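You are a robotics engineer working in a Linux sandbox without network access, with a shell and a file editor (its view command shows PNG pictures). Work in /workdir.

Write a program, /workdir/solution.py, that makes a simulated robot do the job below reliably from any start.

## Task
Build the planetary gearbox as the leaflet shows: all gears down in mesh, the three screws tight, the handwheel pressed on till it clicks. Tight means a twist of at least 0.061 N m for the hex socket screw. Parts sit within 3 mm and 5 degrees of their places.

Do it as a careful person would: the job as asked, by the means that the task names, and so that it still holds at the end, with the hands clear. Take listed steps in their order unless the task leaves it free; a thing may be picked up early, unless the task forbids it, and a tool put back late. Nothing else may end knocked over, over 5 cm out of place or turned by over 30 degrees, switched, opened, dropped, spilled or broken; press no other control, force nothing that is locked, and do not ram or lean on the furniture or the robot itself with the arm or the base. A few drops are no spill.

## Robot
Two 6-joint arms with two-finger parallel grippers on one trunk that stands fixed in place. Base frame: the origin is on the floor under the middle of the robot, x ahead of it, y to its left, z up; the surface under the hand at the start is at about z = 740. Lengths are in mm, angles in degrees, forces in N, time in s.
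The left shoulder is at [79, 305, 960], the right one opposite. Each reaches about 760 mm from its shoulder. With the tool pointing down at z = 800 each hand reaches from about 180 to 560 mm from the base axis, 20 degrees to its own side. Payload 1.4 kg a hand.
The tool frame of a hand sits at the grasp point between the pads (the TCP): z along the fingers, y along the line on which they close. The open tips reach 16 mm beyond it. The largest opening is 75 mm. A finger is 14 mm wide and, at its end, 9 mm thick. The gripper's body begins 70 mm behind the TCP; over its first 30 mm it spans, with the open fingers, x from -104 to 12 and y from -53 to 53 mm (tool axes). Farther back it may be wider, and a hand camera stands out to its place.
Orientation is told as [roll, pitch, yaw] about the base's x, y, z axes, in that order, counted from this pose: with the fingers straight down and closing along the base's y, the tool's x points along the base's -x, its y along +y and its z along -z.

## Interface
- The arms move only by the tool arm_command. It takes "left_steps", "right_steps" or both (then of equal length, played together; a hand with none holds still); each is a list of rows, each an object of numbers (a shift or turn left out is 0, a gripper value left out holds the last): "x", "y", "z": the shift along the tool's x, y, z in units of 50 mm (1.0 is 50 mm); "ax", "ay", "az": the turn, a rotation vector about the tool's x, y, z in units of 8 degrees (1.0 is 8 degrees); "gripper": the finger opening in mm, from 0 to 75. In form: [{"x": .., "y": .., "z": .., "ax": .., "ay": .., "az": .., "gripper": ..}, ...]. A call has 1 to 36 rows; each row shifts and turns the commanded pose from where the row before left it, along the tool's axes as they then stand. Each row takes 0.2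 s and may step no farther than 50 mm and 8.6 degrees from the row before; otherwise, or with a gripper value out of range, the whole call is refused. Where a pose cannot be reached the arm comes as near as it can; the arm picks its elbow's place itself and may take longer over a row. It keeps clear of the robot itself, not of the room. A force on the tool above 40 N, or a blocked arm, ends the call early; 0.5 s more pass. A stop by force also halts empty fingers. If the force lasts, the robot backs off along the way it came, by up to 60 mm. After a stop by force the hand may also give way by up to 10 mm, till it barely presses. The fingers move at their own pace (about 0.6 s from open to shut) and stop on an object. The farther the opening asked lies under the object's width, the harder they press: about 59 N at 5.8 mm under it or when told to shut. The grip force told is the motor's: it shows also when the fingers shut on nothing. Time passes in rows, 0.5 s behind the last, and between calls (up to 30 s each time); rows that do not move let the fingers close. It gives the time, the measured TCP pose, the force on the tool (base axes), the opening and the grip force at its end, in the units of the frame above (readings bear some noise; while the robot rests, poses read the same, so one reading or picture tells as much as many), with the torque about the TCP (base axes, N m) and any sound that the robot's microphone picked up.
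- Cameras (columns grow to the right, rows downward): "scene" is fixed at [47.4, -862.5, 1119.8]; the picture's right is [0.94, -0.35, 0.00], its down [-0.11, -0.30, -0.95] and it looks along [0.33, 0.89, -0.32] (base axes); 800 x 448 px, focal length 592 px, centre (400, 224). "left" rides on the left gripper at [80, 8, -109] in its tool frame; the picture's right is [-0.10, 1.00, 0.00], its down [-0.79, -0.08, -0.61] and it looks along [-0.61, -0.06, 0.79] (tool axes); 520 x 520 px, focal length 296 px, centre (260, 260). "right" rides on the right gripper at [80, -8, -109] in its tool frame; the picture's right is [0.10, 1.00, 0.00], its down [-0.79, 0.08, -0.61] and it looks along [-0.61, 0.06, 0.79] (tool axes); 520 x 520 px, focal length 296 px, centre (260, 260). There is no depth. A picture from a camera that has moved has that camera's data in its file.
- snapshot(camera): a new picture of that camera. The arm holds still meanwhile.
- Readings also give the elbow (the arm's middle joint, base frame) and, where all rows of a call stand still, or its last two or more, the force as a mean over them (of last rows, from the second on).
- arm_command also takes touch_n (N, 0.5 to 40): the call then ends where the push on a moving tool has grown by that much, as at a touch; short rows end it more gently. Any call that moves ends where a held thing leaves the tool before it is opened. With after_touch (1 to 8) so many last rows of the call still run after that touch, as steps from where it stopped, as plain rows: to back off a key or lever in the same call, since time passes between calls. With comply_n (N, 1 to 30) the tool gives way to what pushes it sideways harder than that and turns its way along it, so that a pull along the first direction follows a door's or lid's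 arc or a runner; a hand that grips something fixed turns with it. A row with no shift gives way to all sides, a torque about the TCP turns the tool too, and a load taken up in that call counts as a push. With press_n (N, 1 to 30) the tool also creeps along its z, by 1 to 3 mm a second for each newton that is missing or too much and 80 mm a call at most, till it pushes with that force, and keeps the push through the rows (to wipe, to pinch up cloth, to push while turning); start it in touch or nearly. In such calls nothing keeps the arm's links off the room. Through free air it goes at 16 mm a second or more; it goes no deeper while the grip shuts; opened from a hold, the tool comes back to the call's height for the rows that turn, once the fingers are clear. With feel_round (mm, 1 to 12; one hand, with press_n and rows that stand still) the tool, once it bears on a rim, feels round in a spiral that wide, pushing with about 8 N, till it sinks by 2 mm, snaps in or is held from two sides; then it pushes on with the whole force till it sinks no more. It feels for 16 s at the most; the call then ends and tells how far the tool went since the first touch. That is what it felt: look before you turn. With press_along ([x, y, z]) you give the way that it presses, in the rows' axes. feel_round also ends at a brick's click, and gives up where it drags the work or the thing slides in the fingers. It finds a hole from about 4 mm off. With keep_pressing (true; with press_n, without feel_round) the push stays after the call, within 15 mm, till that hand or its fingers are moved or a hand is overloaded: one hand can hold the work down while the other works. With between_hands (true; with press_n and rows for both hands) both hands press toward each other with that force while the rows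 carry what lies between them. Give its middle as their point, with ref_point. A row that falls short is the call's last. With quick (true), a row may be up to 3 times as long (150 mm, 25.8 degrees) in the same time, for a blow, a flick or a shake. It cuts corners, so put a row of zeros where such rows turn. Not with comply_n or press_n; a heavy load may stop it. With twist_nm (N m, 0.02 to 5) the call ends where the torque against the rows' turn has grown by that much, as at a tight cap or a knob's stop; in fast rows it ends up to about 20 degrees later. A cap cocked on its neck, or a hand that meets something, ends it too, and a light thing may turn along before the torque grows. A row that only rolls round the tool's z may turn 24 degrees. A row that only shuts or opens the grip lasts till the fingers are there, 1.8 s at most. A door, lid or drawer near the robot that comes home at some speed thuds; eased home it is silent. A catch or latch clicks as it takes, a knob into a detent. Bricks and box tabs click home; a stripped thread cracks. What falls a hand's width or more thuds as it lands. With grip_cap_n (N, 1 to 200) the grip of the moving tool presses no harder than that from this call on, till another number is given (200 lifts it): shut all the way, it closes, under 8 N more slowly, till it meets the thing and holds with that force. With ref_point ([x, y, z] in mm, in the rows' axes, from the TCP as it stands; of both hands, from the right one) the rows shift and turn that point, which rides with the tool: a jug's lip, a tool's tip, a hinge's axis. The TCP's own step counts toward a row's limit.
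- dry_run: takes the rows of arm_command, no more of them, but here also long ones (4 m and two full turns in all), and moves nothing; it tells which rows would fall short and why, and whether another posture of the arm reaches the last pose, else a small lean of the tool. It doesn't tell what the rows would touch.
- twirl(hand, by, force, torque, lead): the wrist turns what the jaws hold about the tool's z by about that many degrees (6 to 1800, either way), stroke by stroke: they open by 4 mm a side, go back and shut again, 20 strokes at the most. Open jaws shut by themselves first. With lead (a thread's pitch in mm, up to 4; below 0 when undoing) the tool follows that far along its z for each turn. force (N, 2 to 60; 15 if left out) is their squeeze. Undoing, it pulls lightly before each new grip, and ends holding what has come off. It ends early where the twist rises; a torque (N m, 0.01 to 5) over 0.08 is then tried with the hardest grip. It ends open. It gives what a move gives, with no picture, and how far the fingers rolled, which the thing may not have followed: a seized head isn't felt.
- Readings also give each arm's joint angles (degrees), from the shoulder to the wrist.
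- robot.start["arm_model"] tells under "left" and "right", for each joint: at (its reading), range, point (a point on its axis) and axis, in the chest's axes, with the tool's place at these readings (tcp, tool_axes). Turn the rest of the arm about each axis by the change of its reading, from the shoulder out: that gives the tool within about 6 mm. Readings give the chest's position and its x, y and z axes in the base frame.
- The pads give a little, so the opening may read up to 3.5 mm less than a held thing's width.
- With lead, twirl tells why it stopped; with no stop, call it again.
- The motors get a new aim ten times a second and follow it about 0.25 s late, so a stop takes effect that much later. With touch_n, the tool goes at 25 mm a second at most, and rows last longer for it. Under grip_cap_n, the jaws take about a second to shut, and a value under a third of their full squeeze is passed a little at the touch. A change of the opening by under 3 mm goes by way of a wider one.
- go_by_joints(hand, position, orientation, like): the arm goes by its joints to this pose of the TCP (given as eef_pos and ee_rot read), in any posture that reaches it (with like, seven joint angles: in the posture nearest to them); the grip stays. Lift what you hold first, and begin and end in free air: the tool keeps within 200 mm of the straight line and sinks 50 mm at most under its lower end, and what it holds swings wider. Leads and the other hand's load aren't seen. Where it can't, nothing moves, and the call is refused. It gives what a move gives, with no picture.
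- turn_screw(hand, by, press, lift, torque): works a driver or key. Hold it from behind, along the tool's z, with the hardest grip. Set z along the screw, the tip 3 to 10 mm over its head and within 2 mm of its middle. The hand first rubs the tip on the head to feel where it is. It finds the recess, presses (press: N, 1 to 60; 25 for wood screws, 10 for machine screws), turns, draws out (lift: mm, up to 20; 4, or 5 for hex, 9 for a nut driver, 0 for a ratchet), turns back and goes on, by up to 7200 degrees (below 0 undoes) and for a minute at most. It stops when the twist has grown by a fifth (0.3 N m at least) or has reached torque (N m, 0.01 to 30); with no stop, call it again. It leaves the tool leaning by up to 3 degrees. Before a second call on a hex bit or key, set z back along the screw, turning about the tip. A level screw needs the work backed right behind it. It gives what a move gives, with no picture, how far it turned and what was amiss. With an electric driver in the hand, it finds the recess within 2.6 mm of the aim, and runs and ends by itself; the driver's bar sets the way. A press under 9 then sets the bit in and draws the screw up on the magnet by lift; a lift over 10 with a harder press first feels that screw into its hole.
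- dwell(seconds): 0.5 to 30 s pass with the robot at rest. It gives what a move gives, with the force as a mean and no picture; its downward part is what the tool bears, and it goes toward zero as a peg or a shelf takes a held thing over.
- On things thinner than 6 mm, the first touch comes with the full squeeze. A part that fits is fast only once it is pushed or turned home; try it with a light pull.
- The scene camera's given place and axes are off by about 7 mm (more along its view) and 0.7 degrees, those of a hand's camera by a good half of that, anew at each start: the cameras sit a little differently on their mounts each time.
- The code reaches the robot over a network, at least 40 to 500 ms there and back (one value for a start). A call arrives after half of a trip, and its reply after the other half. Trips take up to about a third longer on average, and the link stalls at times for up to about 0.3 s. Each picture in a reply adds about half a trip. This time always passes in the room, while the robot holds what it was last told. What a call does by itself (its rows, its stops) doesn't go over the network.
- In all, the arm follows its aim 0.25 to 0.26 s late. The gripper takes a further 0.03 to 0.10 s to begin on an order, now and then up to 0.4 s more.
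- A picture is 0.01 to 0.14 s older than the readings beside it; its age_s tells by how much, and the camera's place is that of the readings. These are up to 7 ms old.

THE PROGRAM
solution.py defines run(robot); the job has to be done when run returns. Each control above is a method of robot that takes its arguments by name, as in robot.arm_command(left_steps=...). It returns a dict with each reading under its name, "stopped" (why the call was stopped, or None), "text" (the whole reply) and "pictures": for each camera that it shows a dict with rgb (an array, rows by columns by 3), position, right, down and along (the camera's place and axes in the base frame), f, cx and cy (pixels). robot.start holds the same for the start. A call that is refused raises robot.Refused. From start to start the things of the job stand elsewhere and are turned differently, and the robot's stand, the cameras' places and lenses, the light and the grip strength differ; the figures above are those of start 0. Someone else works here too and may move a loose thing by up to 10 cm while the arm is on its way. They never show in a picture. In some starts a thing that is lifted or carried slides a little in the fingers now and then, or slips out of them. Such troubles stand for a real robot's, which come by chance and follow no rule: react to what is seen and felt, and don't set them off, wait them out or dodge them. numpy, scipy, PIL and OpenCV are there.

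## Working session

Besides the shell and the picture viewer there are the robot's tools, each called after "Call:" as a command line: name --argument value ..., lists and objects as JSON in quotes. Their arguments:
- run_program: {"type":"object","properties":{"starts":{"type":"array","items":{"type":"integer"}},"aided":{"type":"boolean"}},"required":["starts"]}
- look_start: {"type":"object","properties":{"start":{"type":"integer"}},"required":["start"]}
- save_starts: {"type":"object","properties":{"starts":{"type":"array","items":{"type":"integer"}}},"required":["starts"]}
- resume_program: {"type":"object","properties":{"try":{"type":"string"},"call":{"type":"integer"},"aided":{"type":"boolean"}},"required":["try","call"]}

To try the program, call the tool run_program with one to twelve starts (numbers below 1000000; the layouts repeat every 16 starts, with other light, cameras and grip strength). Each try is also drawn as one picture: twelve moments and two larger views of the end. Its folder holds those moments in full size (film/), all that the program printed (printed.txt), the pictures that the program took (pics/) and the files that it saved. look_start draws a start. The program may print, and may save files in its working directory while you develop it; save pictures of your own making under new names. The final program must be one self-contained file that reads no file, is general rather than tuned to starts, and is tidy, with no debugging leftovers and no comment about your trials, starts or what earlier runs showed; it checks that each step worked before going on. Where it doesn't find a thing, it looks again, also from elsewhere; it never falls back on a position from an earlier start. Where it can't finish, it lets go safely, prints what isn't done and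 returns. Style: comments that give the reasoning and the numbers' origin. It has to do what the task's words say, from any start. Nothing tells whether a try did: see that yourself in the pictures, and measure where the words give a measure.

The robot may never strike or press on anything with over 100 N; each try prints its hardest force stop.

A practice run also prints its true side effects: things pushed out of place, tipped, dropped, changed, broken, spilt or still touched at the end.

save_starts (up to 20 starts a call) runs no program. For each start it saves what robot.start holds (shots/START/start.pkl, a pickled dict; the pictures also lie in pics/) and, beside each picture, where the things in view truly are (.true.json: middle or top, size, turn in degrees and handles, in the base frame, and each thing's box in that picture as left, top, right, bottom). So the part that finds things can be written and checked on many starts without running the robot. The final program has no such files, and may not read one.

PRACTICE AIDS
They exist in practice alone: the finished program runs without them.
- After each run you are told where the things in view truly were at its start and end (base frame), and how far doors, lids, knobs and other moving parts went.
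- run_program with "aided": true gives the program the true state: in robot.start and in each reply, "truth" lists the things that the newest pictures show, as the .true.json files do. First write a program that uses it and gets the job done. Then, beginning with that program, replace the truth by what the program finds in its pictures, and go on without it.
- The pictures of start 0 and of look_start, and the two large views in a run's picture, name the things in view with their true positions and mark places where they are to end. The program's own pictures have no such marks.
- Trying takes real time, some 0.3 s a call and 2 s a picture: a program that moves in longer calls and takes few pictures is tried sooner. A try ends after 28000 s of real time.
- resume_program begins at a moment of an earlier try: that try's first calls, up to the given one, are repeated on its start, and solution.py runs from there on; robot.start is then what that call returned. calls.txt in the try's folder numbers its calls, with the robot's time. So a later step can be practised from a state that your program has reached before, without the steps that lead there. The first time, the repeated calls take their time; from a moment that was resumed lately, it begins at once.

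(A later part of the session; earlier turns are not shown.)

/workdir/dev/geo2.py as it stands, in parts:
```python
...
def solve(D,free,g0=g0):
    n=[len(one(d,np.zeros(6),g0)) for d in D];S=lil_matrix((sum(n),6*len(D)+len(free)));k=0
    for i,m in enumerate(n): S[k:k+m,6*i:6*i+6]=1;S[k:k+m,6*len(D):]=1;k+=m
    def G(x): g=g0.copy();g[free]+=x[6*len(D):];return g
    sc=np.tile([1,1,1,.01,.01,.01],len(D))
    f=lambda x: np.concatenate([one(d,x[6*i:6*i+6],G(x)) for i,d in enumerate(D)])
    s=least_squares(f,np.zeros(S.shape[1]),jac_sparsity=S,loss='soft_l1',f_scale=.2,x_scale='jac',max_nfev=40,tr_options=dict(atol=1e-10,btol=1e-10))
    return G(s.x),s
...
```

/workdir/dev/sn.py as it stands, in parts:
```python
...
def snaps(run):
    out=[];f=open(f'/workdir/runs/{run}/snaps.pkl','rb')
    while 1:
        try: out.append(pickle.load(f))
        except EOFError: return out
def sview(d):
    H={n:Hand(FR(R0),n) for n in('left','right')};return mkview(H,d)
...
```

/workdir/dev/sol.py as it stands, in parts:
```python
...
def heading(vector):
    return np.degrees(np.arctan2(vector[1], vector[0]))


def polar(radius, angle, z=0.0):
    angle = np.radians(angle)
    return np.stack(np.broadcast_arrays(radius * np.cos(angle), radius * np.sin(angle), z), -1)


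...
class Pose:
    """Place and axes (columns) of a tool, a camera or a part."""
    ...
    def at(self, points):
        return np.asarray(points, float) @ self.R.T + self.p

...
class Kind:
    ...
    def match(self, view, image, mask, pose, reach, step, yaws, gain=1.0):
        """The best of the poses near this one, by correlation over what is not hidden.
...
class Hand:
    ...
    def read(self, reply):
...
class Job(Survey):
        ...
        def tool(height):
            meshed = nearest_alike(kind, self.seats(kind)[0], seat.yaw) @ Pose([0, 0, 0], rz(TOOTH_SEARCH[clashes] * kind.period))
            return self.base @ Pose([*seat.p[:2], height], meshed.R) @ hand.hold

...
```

Call:
run_program --starts '[132,133,6,22,136,140,38,54]' --aided true

```text
start 132: the program ran to its end; ended at 2113 s after 894 calls; force stops 0; side effects: none; picture: runs/029_start132/film.png
truly, at the start (base frame, mm): gearbox base middle [302.0, -154.0, 754.0], turned 23.0 degrees; ball bearing middle [435.0, -244.0, 761.0], turned -90.0 degrees; planet gear middle [261.0, 249.0, 747.0], turned 37.0 degrees; ball bearing middle [418.0, -291.0, 755.0], turned -85.0 degrees; planet gear middle [504.0, 79.0, 747.0], turned -77.0 degrees; ball bearing middle [413.0, -334.0, 755.0], turned -86.0 degrees; planet gear middle [550.0, 215.0, 747.0], turned -35.0 degrees; sun gear middle [298.0, -375.0, 759.0], turned 34.0 degrees; ring gear middle [298.0, 99.0, 747.0], turned 31.0 degrees; three-armed keeper middle [476.0, -40.0, 744.0], turned -23.0 degrees; hex socket screw middle [340.0, -352.0, 747.0], turned -125.0 degrees; hex socket screw middle [443.0, -65.0, 747.0], turned -123.0 degrees; hex socket screw middle [511.0, -242.0, 747.0], turned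 107.0 degrees; handwheel middle [456.0, -165.0, 748.0], turned 6.0 degrees; tee handle hex key middle [420.0, -391.0, 813.0], turned 0.0 degrees; model plinth middle [371.0, 412.0, 749.0], turned -90.0 degrees
truly, at the end (base frame, mm): gearbox base middle [299.0, -153.0, 754.0], turned 23.0 degrees; ball bearing middle [329.0, -157.0, 754.0], turned -71.0 degrees; planet gear middle [288.0, -125.0, 758.0], turned -95.0 degrees; ball bearing middle [288.0, -126.0, 754.0], turned -65.0 degrees; planet gear middle [281.0, -177.0, 758.0], turned -35.0 degrees; ball bearing middle [281.0, -177.0, 754.0], turned -146.0 degrees; planet gear middle [329.0, -157.0, 758.0], turned -35.0 degrees; sun gear middle [299.0, -153.0, 770.0], turned 139.0 degrees; ring gear middle [299.0, -153.0, 757.0], turned 8.0 degrees; three-armed keeper middle [295.0, -142.0, 770.0], turned 22.0 degrees; hex socket screw middle [329.0, -157.0, 772.0], turned 147.0 degrees; hex socket screw middle [288.0, -126.0, 772.0], turned -147.0 degrees; hex socket screw middle [281.0, -177.0, 772.0], turned 109.0 degrees; handwheel middle [299.0, -153.0, 787.0], turned -19.0 degrees; tee handle hex key middle [420.0, -391.0, 813.0], turned 0.0 degrees; model plinth middle [371.0, 412.0, 749.0], turned -90.0 degrees
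The gearbox is built.

start 133: the simulator could not run this start; take another

start 6: the program ran to its end; ended at 1562 s after 616 calls; force stops 0; side effects: none; picture: runs/029_start6/film.png
truly, at the start (base frame, mm): gearbox base middle [269.0, -142.0, 754.0], turned 117.0 degrees; ball bearing middle [418.0, -203.0, 755.0], turned -91.0 degrees; planet gear middle [376.0, 229.0, 747.0], turned -86.0 degrees; ball bearing middle [396.0, -297.0, 755.0], turned -99.0 degrees; planet gear middle [402.0, -102.0, 747.0], turned 127.0 degrees; ball bearing middle [406.0, -245.0, 755.0], turned -98.0 degrees; planet gear middle [536.0, 209.0, 747.0], turned -173.0 degrees; sun gear middle [532.0, -136.0, 759.0], turned -129.0 degrees; ring gear middle [289.0, 75.0, 747.0], turned -83.0 degrees; three-armed keeper middle [481.0, 13.0, 744.0], turned -36.0 degrees; hex socket screw middle [538.0, -246.0, 747.0], turned 174.0 degrees; hex socket screw middle [388.0, 4.0, 747.0], turned -91.0 degrees; hex socket screw middle [426.0, 24.0, 743.0], turned -173.0 degrees; handwheel middle [328.0, -379.0, 748.0], turned 88.0 degrees; tee handle hex key middle [420.0, -341.0, 813.0], turned 0.0 degrees; planetary gearbox leaflet middle [671.0, -143.0, 873.0], turned -89.0 degrees
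truly, at the end (base frame, mm): gearbox base middle [309.0, -102.0, 754.0], turned 86.0 degrees; ball bearing middle [418.0, -203.0, 755.0], turned -91.0 degrees; planet gear middle [376.0, 229.0, 747.0], turned -86.0 degrees; ball bearing middle [396.0, -297.0, 755.0], turned -99.0 degrees; planet gear middle [418.0, -89.0, 747.0], turned 110.0 degrees; ball bearing middle [406.0, -245.0, 755.0], turned -98.0 degrees; planet gear middle [536.0, 209.0, 747.0], turned -173.0 degrees; sun gear middle [532.0, -136.0, 759.0], turned -129.0 degrees; ring gear middle [289.0, 75.0, 747.0], turned -83.0 degrees; three-armed keeper middle [341.0, -102.0, 764.0], turned 144.0 degrees; hex socket screw middle [349.0, -60.0, 753.0], turned 153.0 degrees; hex socket screw middle [391.0, 129.0, 743.0], turned -117.0 degrees; handwheel middle [328.0, -379.0, 748.0], turned 88.0 degrees; tee handle hex key middle [420.0, -341.0, 813.0], turned 0.0 degrees; model plinth middle [371.0, 462.0, 749.0], turned -90.0 degrees; plywood dinosaur leaflet middle [645.0, 590.0, 873.0], turned -90.0 degrees
A step failed: the screw has swivelled in the fingers.
A step failed: the screw has swivelled in the fingers.
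A step failed: the screw has swivelled in the fingers.
A step failed: the base is not where it was.
A step failed: the lying screw is not where it was.
A step failed: no hand can take the lying screw.
Giving up: one step failed six times.
Not done: 3 x bearing to put in, 1 x sun gear to put in, 3 x planet to put in, 1 x ring gear to put in, 3 x screw to put in, 1 x handwheel to put in

start 22: the program ran to its end; ended at 1522 s after 625 calls; force stops 0; side effects: none; picture: runs/029_start22/film.png
truly, at the start (base frame, mm): gearbox base middle [269.0, -142.0, 754.0], turned 117.0 degrees; ball bearing middle [418.0, -203.0, 755.0], turned -91.0 degrees; planet gear middle [376.0, 229.0, 747.0], turned -86.0 degrees; ball bearing middle [396.0, -297.0, 755.0], turned -99.0 degrees; planet gear middle [402.0, -102.0, 747.0], turned 127.0 degrees; ball bearing middle [406.0, -245.0, 755.0], turned -98.0 degrees; planet gear middle [536.0, 209.0, 747.0], turned -173.0 degrees; sun gear middle [532.0, -136.0, 759.0], turned -129.0 degrees; ring gear middle [289.0, 75.0, 747.0], turned -83.0 degrees; three-armed keeper middle [481.0, 13.0, 744.0], turned -36.0 degrees; hex socket screw middle [538.0, -246.0, 747.0], turned 174.0 degrees; hex socket screw middle [388.0, 4.0, 747.0], turned -91.0 degrees; hex socket screw middle [426.0, 24.0, 743.0], turned -173.0 degrees; handwheel middle [328.0, -379.0, 748.0], turned 88.0 degrees; tee handle hex key middle [420.0, -341.0, 813.0], turned 0.0 degrees; model plinth middle [371.0, 462.0, 749.0], turned -90.0 degrees
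truly, at the end (base frame, mm): gearbox base middle [268.0, -142.0, 754.0], turned 117.0 degrees; ball bearing middle [418.0, -203.0, 755.0], turned -91.0 degrees; planet gear middle [376.0, 229.0, 747.0], turned -86.0 degrees; ball bearing middle [396.0, -297.0, 755.0], turned -99.0 degrees; planet gear middle [402.0, -102.0, 747.0], turned 127.0 degrees; ball bearing middle [406.0, -245.0, 755.0], turned -98.0 degrees; planet gear middle [536.0, 209.0, 747.0], turned -173.0 degrees; sun gear middle [532.0, -136.0, 759.0], turned -129.0 degrees; ring gear middle [289.0, 75.0, 747.0], turned -84.0 degrees; three-armed keeper middle [258.0, -148.0, 770.0], turned 117.0 degrees; hex socket screw middle [348.0, -58.0, 743.0], turned -69.0 degrees; hex socket screw middle [270.0, -112.0, 776.0], turned -52.0 degrees; handwheel middle [328.0, -379.0, 748.0], turned 88.0 degrees; tee handle hex key middle [420.0, -341.0, 813.0], turned 0.0 degrees; model plinth middle [372.0, 463.0, 749.0], turned -91.0 degrees; plywood dinosaur leaflet middle [645.0, 590.0, 873.0], turned -90.0 degrees
A step failed: the lying screw is not in the fingers.
A step failed: the screw has swivelled in the fingers.
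A step failed: the lying screw is not in the fingers.
A step failed: no hand can take the lying screw.
A step failed: no hand can take the lying screw.
A step failed: no hand can take the screw.
A step failed: no hand can take the lying screw.
Giving up: one step failed six times.
Not done: 3 x bearing to put in, 1 x sun gear to put in, 3 x planet to put in, 1 x ring gear to put in, 2 x screw to put in, 1 x handwheel to put in, 1 x screw to tighten

start 136: the simulator could not run this start; take another

start 140: the program ran to its end; ended at 2310 s after 958 calls; force stops 0; side effects: none; picture: runs/029_start140/film.png
truly, at the start (base frame, mm): gearbox base middle [431.0, 49.0, 754.0], turned -88.0 degrees; ball bearing middle [521.0, -92.0, 759.0], turned -86.0 degrees; planet gear middle [580.0, 238.0, 747.0], turned -21.0 degrees; ball bearing middle [518.0, -144.0, 755.0], turned -84.0 degrees; planet gear middle [545.0, 327.0, 747.0], turned 138.0 degrees; ball bearing middle [515.0, -197.0, 755.0], turned -90.0 degrees; planet gear middle [593.0, -2.0, 747.0], turned 107.0 degrees; sun gear middle [453.0, 185.0, 759.0], turned 65.0 degrees; ring gear middle [425.0, 328.0, 747.0], turned -155.0 degrees; three-armed keeper middle [567.0, 115.0, 744.0], turned -30.0 degrees; hex socket screw middle [440.0, -148.0, 747.0], turned 146.0 degrees; hex socket screw middle [536.0, 4.0, 747.0], turned -32.0 degrees; hex socket screw middle [451.0, -186.0, 747.0], turned -147.0 degrees; handwheel middle [359.0, -124.0, 748.0], turned -49.0 degrees; tee handle hex key middle [520.0, -241.0, 813.0], turned 0.0 degrees
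truly, at the end (base frame, mm): gearbox base middle [425.0, 48.0, 754.0], turned -87.0 degrees; planet gear middle [411.0, 21.0, 758.0], turned -2.0 degrees; planet gear middle [455.0, 50.0, 758.0], turned 101.0 degrees; planet gear middle [408.0, 73.0, 758.0], turned 121.0 degrees; sun gear middle [425.0, 48.0, 770.0], turned 53.0 degrees; ring gear middle [424.0, 49.0, 757.0], turned 171.0 degrees; three-armed keeper middle [419.0, 58.0, 770.0], turned 33.0 degrees; hex socket screw middle [411.0, 21.0, 772.0], turned 168.0 degrees; hex socket screw middle [409.0, 73.0, 772.0], turned 79.0 degrees; hex socket screw middle [455.0, 50.0, 772.0], turned -80.0 degrees; handwheel middle [425.0, 48.0, 787.0], turned -85.0 degrees; tee handle hex key middle [520.0, -241.0, 813.0], turned 0.0 degrees; model plinth middle [471.0, 562.0, 749.0], turned -90.0 degrees
The gearbox is built.

start 38: the simulator could not run this start; take another

start 54: the simulator could not run this start; take another
```

```bash
cd /workdir; ls runs | tail -8; for r in 6 22; do echo "--- $r"; grep -E "^(==|!!)|refind ly|touch|at grasp|shut|held|lowered|after|   #.*(held|find)|stock ly" runs/029_start$r/log.txt | awk '/^== lying/{f=1} f' | awk '/^   #/{printf "#%s ",$2;next}{print}' | sed 's/-0\.0\b/0/g; s/\b0\.0\b/0/g' | grep -v "^stock" | cut -c1-150 | head -48; done
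```

```text
029_start132
029_start133
029_start136
029_start140
029_start22
029_start38
029_start54
029_start6
--- 6
== lying screw [393.6 17.8 740.0] relay right 0 0.03 0.07 inf 0.03 t 377.80
 refind lying screw [0.9 -1.2 0] 0.46 0.95 1.00 False
#8  touch [0.3 0.7 2.9] [0.1 0 -0.4] [-3.0 -3.0 7.0] 10.81 3.17
 refind lying screw [-0.3 -0.1 0] 1.50 0.93 1.00 False
#9  at grasp [-2.4 -0.3 -0.5]
 at grasp [-1.5 -0.2 1.2]
 shut 6.80 52.40 [-1.3 0.2 -1.0]
#10  held [4.9 -0.7 17.5] [0.2 -0.5 0] 2.85 0.95 0.64 6.80
#11  held [5.5 -0.7 17.5] [-0.6 0 0] 0.58 0.93 0.65 6.80
 refind lying screw [1.2 -0.3 0] -1.57 0.87 1.00 False
#12 == lying screw [341.6 -44.5 740.0] direct right 45 0.30 0.07 0.37 0.01 t 433.50
 refind lying screw [-1.1 -0.3 0] 3.06 0.86 1.00 False
#13  touch [0.9 0.1 0.9] [0.2 0 -0.2] [-0.8 -2.4 7.7] 9.72 1.66
 refind lying screw [2.8 -4.8 0] 3.16 0.91 1.00 True
#14  at grasp [-0.8 1.2 -0.5]
 shut 6.80 52.20 [-0.8 -1.0 0.6]
#15  held [3.6 -0.4 19.9] [-0.3 -1.4 0] -1.77 0.80 0.54 6.80
#16  held [-3.6 -0.9 23.7] [0.2 -2.0 0] 0.00 0.96 0.52 6.80
#17  held [-4.0 -0.7 23.5] [0.4 0.3 0] 0.00 0.96 0.52 6.80
 @ lowered [-1.0 0.9 44.3 0.2 0 -0.2] [0.2 -0.4 0.1] [0.5 0.5 0.8 0.9] TRUE [ 5.3 16. ] tip 41.5 foot 41.0 tilt 1
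#18  held [-4.0 -0.7 23.5] [0.1 0 0] 0.00 0.92 0.52 6.80
 @ lowered [-1.8 1.8 37.0 0.3 0.6 -0.5] [0 0 4.7] [0.4 0.4 0.9 0.9] TRUE [ 5.  16.9] tip 34.5 foot 34.0 tilt 1
#19  held [-4.0 -0.6 23.5] [-0.1 0.1 0] 0.00 0.89 0.52 6.80
 @ lowered [0.3 -0.5 33.9 -0.3 0.3 -0.2] [-0.5 -0.8 3.6] [0.3 0.3 0.8 0.9] TRUE [ 7.  14.6] tip 31.5 foot 31.0 tilt 0
#20  held [-4.0 -0.6 23.5] [0 0 0] 0.00 0.88 0.52 6.80
 @ lowered [0.7 -0.6 34.0 -0.1 0.1 0.1] [0.3 0.3 4.4] [0.2 0.3 0.8 0.9] TRUE [ 7.  14.6] tip 30.5 foot 31.0 tilt 0
!! trouble the screw has swivelled in the fingers
#21  held [2.4 -2.0 20.2] [0.6 -1.3 0] -4.50 0.77 0.48 6.80
 refind lying screw [-0.3 2.4 0] 3.57 0.90 1.00 False
#22 stock lying screw [499.1 -305.1 740.0] 0.51 -168.00
== lying screw [344.3 -37.6 740.0] direct right 45 0.15 0.08 0.23 0.06 t 645.70
 refind lying screw [0.4 -1.8 0] -4.50 0.88 1.00 False
#23  touch [-0.2 0.8 0.4] [0.9 0.4 -0.1] [-4.2 -6.6 12.7] 9.74 1.76
 refind lying screw [-0.4 -5.3 0] 3.18 0.91 1.00 True
#24  at grasp [-1.3 0.5 -0.5]
 shut 6.70 52.10 [-2.4 -1.7 1.3]
#25  held [-1.1 0.2 26.1] [9.3 -1.5 0] -0.82 0.72 0.55 6.70
#26  held [-3.0 0.7 22.3] [1.8 -1.0 0] 0.00 0.88 0.48 6.70
#27  held [-2.8 -0.5 22.4] [-0.2 -1.1 0] 0.00 0.94 0.52 6.70
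 @ lowered [-0.3 -1.8 42.0 0 -0.2 -0.2] [0.9 -0.3 0.9] [0.6 0.6 0.9 0.9] TRUE [-7.3 12.8] tip 40.5 foot 41.0 tilt 2
#28  held [-8.7 -3.1 21.2] [5.6 -2.8 0] 0.00 0.49 0.34 6.70
 @ lowered [-0.4 0.3 32.3 -0.5 0 0.2] [-1.2 -0.4 3.1] [0.1 0.2 0.9 0.9] TRUE [-7.8 14.9] tip 31.5 foot 31.0 tilt 2
!! trouble the screw has swivelled in the fingers
#29  held [1.6 -0.1 21.4] [1.6 0.3 0] 1.26 0.69 0.53 6.70
 refind lying screw [-0.9 -4.1 0] 3.39 0.94 1.00 False
#30 stock lying screw [499.0 -305.1 740.0] 0.50 -168.00
== lying screw [316.0 -252.1 740.0] direct right 45 0.13 0.08 0.21 0.12 t 864.60
 refind lying screw [-2.0 -1.6 0] 0.21 0.95 1.00 False
--- 22
== lying screw [393.7 15.3 740.0] relay right 0 0.03 0.07 inf 0.03 t 357.30
 refind lying screw [1.8 1.1 0] -0.47 0.95 1.00 False
#8  touch [0.5 1.3 3.9] [0.2 0 0] [-0.6 -0.7 7.0] 10.78 3.12
 refind lying screw [-0.3 -0.1 0] 3.18 0.90 1.00 False
#9  at grasp [-3.2 -0.7 -0.5]
 at grasp [-0.1 0.4 1.9]
 shut 6.90 52.10 [-0.3 -0.2 -0.7]
#10  held [2.9 0.3 17.2] [1.1 0.1 0] 3.12 0.97 0.63 6.90
#11  held [3.3 0.3 17.2] [-0.3 0 0] 2.87 0.92 0.62 6.90
 refind lying screw [-0.4 -1.0 0] -5.72 0.86 1.00 False
#12 == lying screw [339.4 -45.4 740.0] direct right 45 0.27 0.07 0.34 0.01 t 411.10
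 refind lying screw [0.1 0.8 0] 1.84 0.84 1.00 False
#13  touch [-0.9 -0.3 2.0] [0.2 0.4 -0.2] [0.1 -2.5 8.1] 9.68 1.63
 refind lying screw [4.1 -8.7 0] 1.51 0.88 1.00 True
#14  at grasp [-2.5 -0.5 -0.5]
 at grasp [-0.1 -0.1 0.6]
 shut 0.00 39.60 [-0.6 -0.3 0]
!! trouble the lying screw is not in the fingers
== lying screw [423.3 28.8 740.0] direct left 45 0.12 0.08 0.51 0.11 t 551.30
 refind lying screw [1.0 1.1 0] -4.50 0.94 1.00 False
#15  touch [-0.4 0.1 -3.6] [0.2 -0.1 0.1] [-1.4 2.9 6.4] 10.56 0
 refind lying screw [-0.2 10.4 0] -3.68 0.85 1.00 True
#16  at grasp [4.4 -0.3 -0.5]
 at grasp [0.7 -0.1 0.8]
 shut 6.70 52.30 [0.8 -0.3 -0.3]
#17  held [10.1 2.5 12.6] [-11.9 2.2 0] 4.50 0.82 0.50 6.70
#18  held [-4.0 -0.6 25.6] [-1.4 -0.9 0] 0.00 0.92 0.51 6.70
#19  held [-3.9 -0.3 25.6] [-0.1 0.3 0] 0.00 0.98 0.52 6.70
 @ lowered [-0.7 -0.1 44.3 0.5 0.2 -0.3] [0.4 -0.4 0.8] [0.5 0.5 1.0 0.8] TRUE [14.  -2.5] tip 43.5 foot 44.0 tilt 2
#20  held [-3.9 0.4 25.6] [0 0.7 0] 0.00 0.96 0.50 6.70
 @ lowered [0.8 0.8 33.4 0.4 0 -0.1] [1.4 -1.3 3.1] [0.4 0.4 1.0 1.0] TRUE [15.4 -2.1] tip 34.5 foot 34.0 tilt 2
#21  held [-5.0 0.2 27.2] [0.1 -0.1 0] 0.00 0.89 0.51 6.70
 @ lowered [0.1 -0.5 30.8 0.5 0.1 -0.3] [0.5 1.3 1.1] [0.3 0.3 1.0 1.0] TRUE [14.9 -3. ] tip 31.5 foot 32.0 tilt 1
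#22   after TRUE [14.5 -3.9] tip 28.5 foot 28.0 tilt 0
== lying screw [525.3 -240.9 740.0] relay right 7 0.00 0.05 inf 0.08 t 656.10
 refind lying screw [1.4 -1.6 0] 1.07 0.95 1.00 False
#23  touch [0.6 0.8 1.2] [0.3 -0.3 0] [-0.6 -0.1 6.0] 10.80 0
 refind lying screw [-0.5 0.7 0] 1.15 0.87 1.00 False
#24  at grasp [-1.8 -0.1 -0.5]
 shut 6.80 52.00 [-2.1 -0.2 0]
#25  held [-2.8 0.3 18.0] [1.9 0.1 0] -4.50 0.94 0.54 6.80
#26  held [-2.8 -0.1 18.0] [-0.1 -0.5 0] 2.98 0.98 0.55 6.80
 refind lying screw [0.4 0 0] 1.29 0.84 1.00 False
#27 == lying screw [340.4 -59.4 740.0] direct right 45 0.02 0.05 0.07 0.02 t 708.90
 refind lying screw [-0.1 0.3 0] 1.50 0.88 1.00 False
#28  touch [-1.2 -0.8 1.3] [0.7 -0.2 -0.3] [-7.4 -11.0 23.0] 9.47 1.35
 refind lying screw [9.9 3.7 0] 0.49 0.38 0.76 True
#29  at grasp [-0.3 -0.7 -0.5]
```

```bash
cd /workdir/dev; cat > t68.py <<'E'
from sn import *
import re
num=lambda s:[float(x) for x in re.findall(r'-?\d+\.?\d*',s)]
for run in sys.argv[1:]:
    D=snaps(run);L=open(f'/workdir/runs/{run}/log.txt').read().split('\n')
    for i,l in enumerate(L):
        if re.match(r'== lying screw .* direct',l):
            seg=[]
            for m in L[i+1:]:
                if m.startswith(('==','!!')): seg.append(m);break
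                seg.append(m)
            idx=[int(m.split()[1]) for m in seg if m.startswith('   #') and 'find' in m];held=[int(m.split()[1]) for m in seg if m.startswith('   #') and 'held' in m]
            if len(idx)<2: print('R',run,l[:50],seg[-1][:60]);continue
            va,vb=sview(D[idx[0]]),sview(D[idx[1]]);pa,pb=Pose(*D[idx[0]]['pose']),Pose(*D[idx[1]]['pose'])
            u=polar(1,heading(pa.p-vb.camera.p));head=[-4.6,0,4.6]
            ray=lambda v,p:(np.array([v.camera.p@u,v.camera.p[2]]),np.array([(p.at(head)-v.camera.p)@u,(p.at(head)-v.camera.p)[2]]))
            (e1,d1),(e2,d2)=ray(va,pa),ray(vb,pb);t=np.linalg.solve(np.column_stack([d1,-d2]),e2-e1);X=e1+d1*t[0]
            k=vb.tool.at([6,0,16]);on=lambda e,d,z:(e+d*(z-e[1])/d[1])[0]
            g=(sview(D[held[0]]).tool.at([6,0,16])@u) if held else np.nan
            T=num([m for m in seg if m.startswith(' touch')][0]);S=[m for m in seg if m.startswith(' shut')]
            low=[m for m in seg if '@ lowered' in m];ze=[round(num(m)[2]-float(re.search(r'tip (\S+)',m)[1]),1) for m in low if 'tip' in m]
            print('R',run[9:],l.split()[7],'elev %.0f'%np.degrees(np.arctan2(-d1[1],d1[0])),'touch %.1f F%.0f'%(T[2],T[8]),'| head beyond touch corner: look %.1f graze %.1f tri %.1f (z %.1f)'%(on(e1,d1,k[2]+4.6)-k@u,on(e2,d2,k[2]+4.6)-k@u,X[0]-k@u,X[1]-k[2]),'grasp %.1f'%(g-k@u),S[0][:10] if S else '','zerr',ze,'tips',[re.search(r'tip (\S+)',m)[1]+'/'+m.split()[-1] for m in low if 'tip' in m][1:],seg[-1][3:40])
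E
python3 t68.py 029_start6 029_start22 028_start134 | grep "^R" | cut -c1-260; cat ../runs/029_start133/log.txt | tail -3 | cut -c1-200; ls -la ../runs/029_start133 ../runs/029_start38 | head -20
```

```text
R 6 right elev 38 touch 0.9 F8 | head beyond touch corner: look 1.3 graze -6.0 tri 3.8 (z 2.7) grasp 1.0  shut 6.80 zerr [2.8, 2.5, 2.4, 3.5] tips ['34.5/1', '31.5/0', '30.5/0'] trouble the screw has swivelled in th
R 6 right elev 39 touch 0.4 F13 | head beyond touch corner: look 0.6 graze -5.6 tri 2.4 (z 3.1) grasp 1.4  shut 6.70 zerr [1.5, 0.8] tips ['31.5/2'] trouble the screw has swivelled in th
R 6 right elev 39 touch -1.9 F17 | head beyond touch corner: look 3.9 graze -3.4 tri 6.2 (z 2.7) grasp 2.1  shut 6.70 zerr [2.1, 2.6] tips ['29.5/1'] trouble the screw has swivelled in th
R 6 left elev 38 touch -3.8 F5 | head beyond touch corner: look 6.7 graze -3.9 tri 10.7 (z 1.4) grasp 5.7  shut 6.90 zerr [] tips [] trouble the base is not where it was
R 22 right elev 40 touch 2.0 F8 | head beyond touch corner: look -0.2 graze -8.9 tri 3.5 (z 1.5) grasp nan  shut 0.00 zerr [] tips [] trouble the lying screw is not in the
R 22 left elev 39 touch -3.6 F6 | head beyond touch corner: look 5.8 graze -6.8 tri 10.6 (z 0.7) grasp 3.8  shut 6.70 zerr [0.8, -1.1, -0.7] tips ['34.5/2', '31.5/1'] lying screw [525.3 -240.9 740.0] rela
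R 22 right elev 40 touch 1.3 F23 | head beyond touch corner: look 2.1 graze 9.8 tri -0.5 (z 6.8) grasp 0.7  shut 6.90 zerr [3.3, 2.6, 2.9, 2.7, 2.7, 3.1] tips ['34.5/2', '34.5/2', '34.5/2', '34.5/2', '30.5/3'] trouble the screw has swivelled in th
R 22 left elev 38 touch 7.6 F6 | head beyond touch corner: look -23.1 graze -40.5 tri -16.7 (z -0.3) grasp nan  shut 0.10 zerr [] tips [] trouble the lying screw is not in the
R 134 left elev 40 touch -4.7 F6 | head beyond touch corner: look 4.0 graze -7.1 tri 7.4 (z 1.7) grasp 5.2  shut 6.70 zerr [] tips [] trouble the hand does not reach the s
R 134 left elev 41 touch -2.7 F14 | head beyond touch corner: look 4.0 graze -6.7 tri 7.0 (z 2.0) grasp 4.2  shut 6.90 zerr [] tips [] screw [536.8 -240.4 740.0] direct rig
base left 50 [352.6 -28.8 870.0] 6 [1.0 0.3 -0.0 -2.2 1.7 -2.2] [312.4 -26.9 740.0] 1.10
base left 85 [337.7 -10.8 830.0] 7 [1.0 0.2 0.1 -2.2 1.7 -2.3] [312.5 -26.6 740.0] 1.02
base left 0 [300.2 -10.8 890.0] 8 [1.0 0.1 0.4 -2.3 1.7 -2.3] [312.5 -26.5 740.0] 0.99
../runs/029_start133:
total 3756
drwxr-xr-x  4 agent agent    4096 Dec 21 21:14 .
drwxr-xr-x 80 agent agent    4096 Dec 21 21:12 ..
drwxr-xr-x  2 agent agent    4096 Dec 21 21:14 .link
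-rw-r--r--  1 agent agent    1253 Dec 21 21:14 log.txt
drwxr-xr-x  2 agent agent    4096 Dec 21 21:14 pics
-rw-r--r--  1 agent agent       0 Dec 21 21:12 printed.txt
-rw-r--r--  1 agent agent  124387 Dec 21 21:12 solution.py
-rw-r--r--  1 agent agent 3698235 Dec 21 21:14 survey.pkl

../runs/029_start38:
total 4232
drwxr-xr-x  4 agent agent    4096 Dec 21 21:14 .
drwxr-xr-x 80 agent agent    4096 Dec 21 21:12 ..
drwxr-xr-x  2 agent agent    4096 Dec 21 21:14 .link
-rw-r--r--  1 agent agent    1300 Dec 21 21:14 log.txt
drwxr-xr-x  2 agent agent    4096 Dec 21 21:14 pics
-rw-r--r--  1 agent agent       0 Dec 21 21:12 printed.txt
-rw-r--r--  1 agent agent  124387 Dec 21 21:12 solution.py
```

```bash
cd /workdir; ls; wc -l src/*.py; cat dev/build.sh; ls runs | tail -20
```

```text
dev
pics
runs
shots
solution.py
src
src_023
src_027
start0
view
   166 src/10_head.py
   348 src/20_view.py
   338 src/30_parts.py
   247 src/40_hand.py
   125 src/50_room.py
   160 src/55_grasp.py
   245 src/60_job.py
   634 src/65_work.py
  2263 total
#!/bin/bash
# build.sh [extra files...]  -> solution.py ; dev/sol.py is the importable library
cd /workdir; cat src/*.py > dev/sol.py; cat src/*.py "$@" > solution.py; python3 -m pyflakes solution.py 2>/dev/null; python3 -c "import ast;ast.parse(open('solution.py').read())"
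cat dev/dbg.py | sed 's/open("log.txt", "a")/__import__("sys").stdout/' >> dev/sol.py
025_start105
025_start98
025_start99
026_start40
027_start114
027_start118
027_start121
027_start122
028_start132
028_start133
028_start134
028_start136
029_start132
029_start133
029_start136
029_start140
029_start22
029_start38
029_start54
029_start6
```

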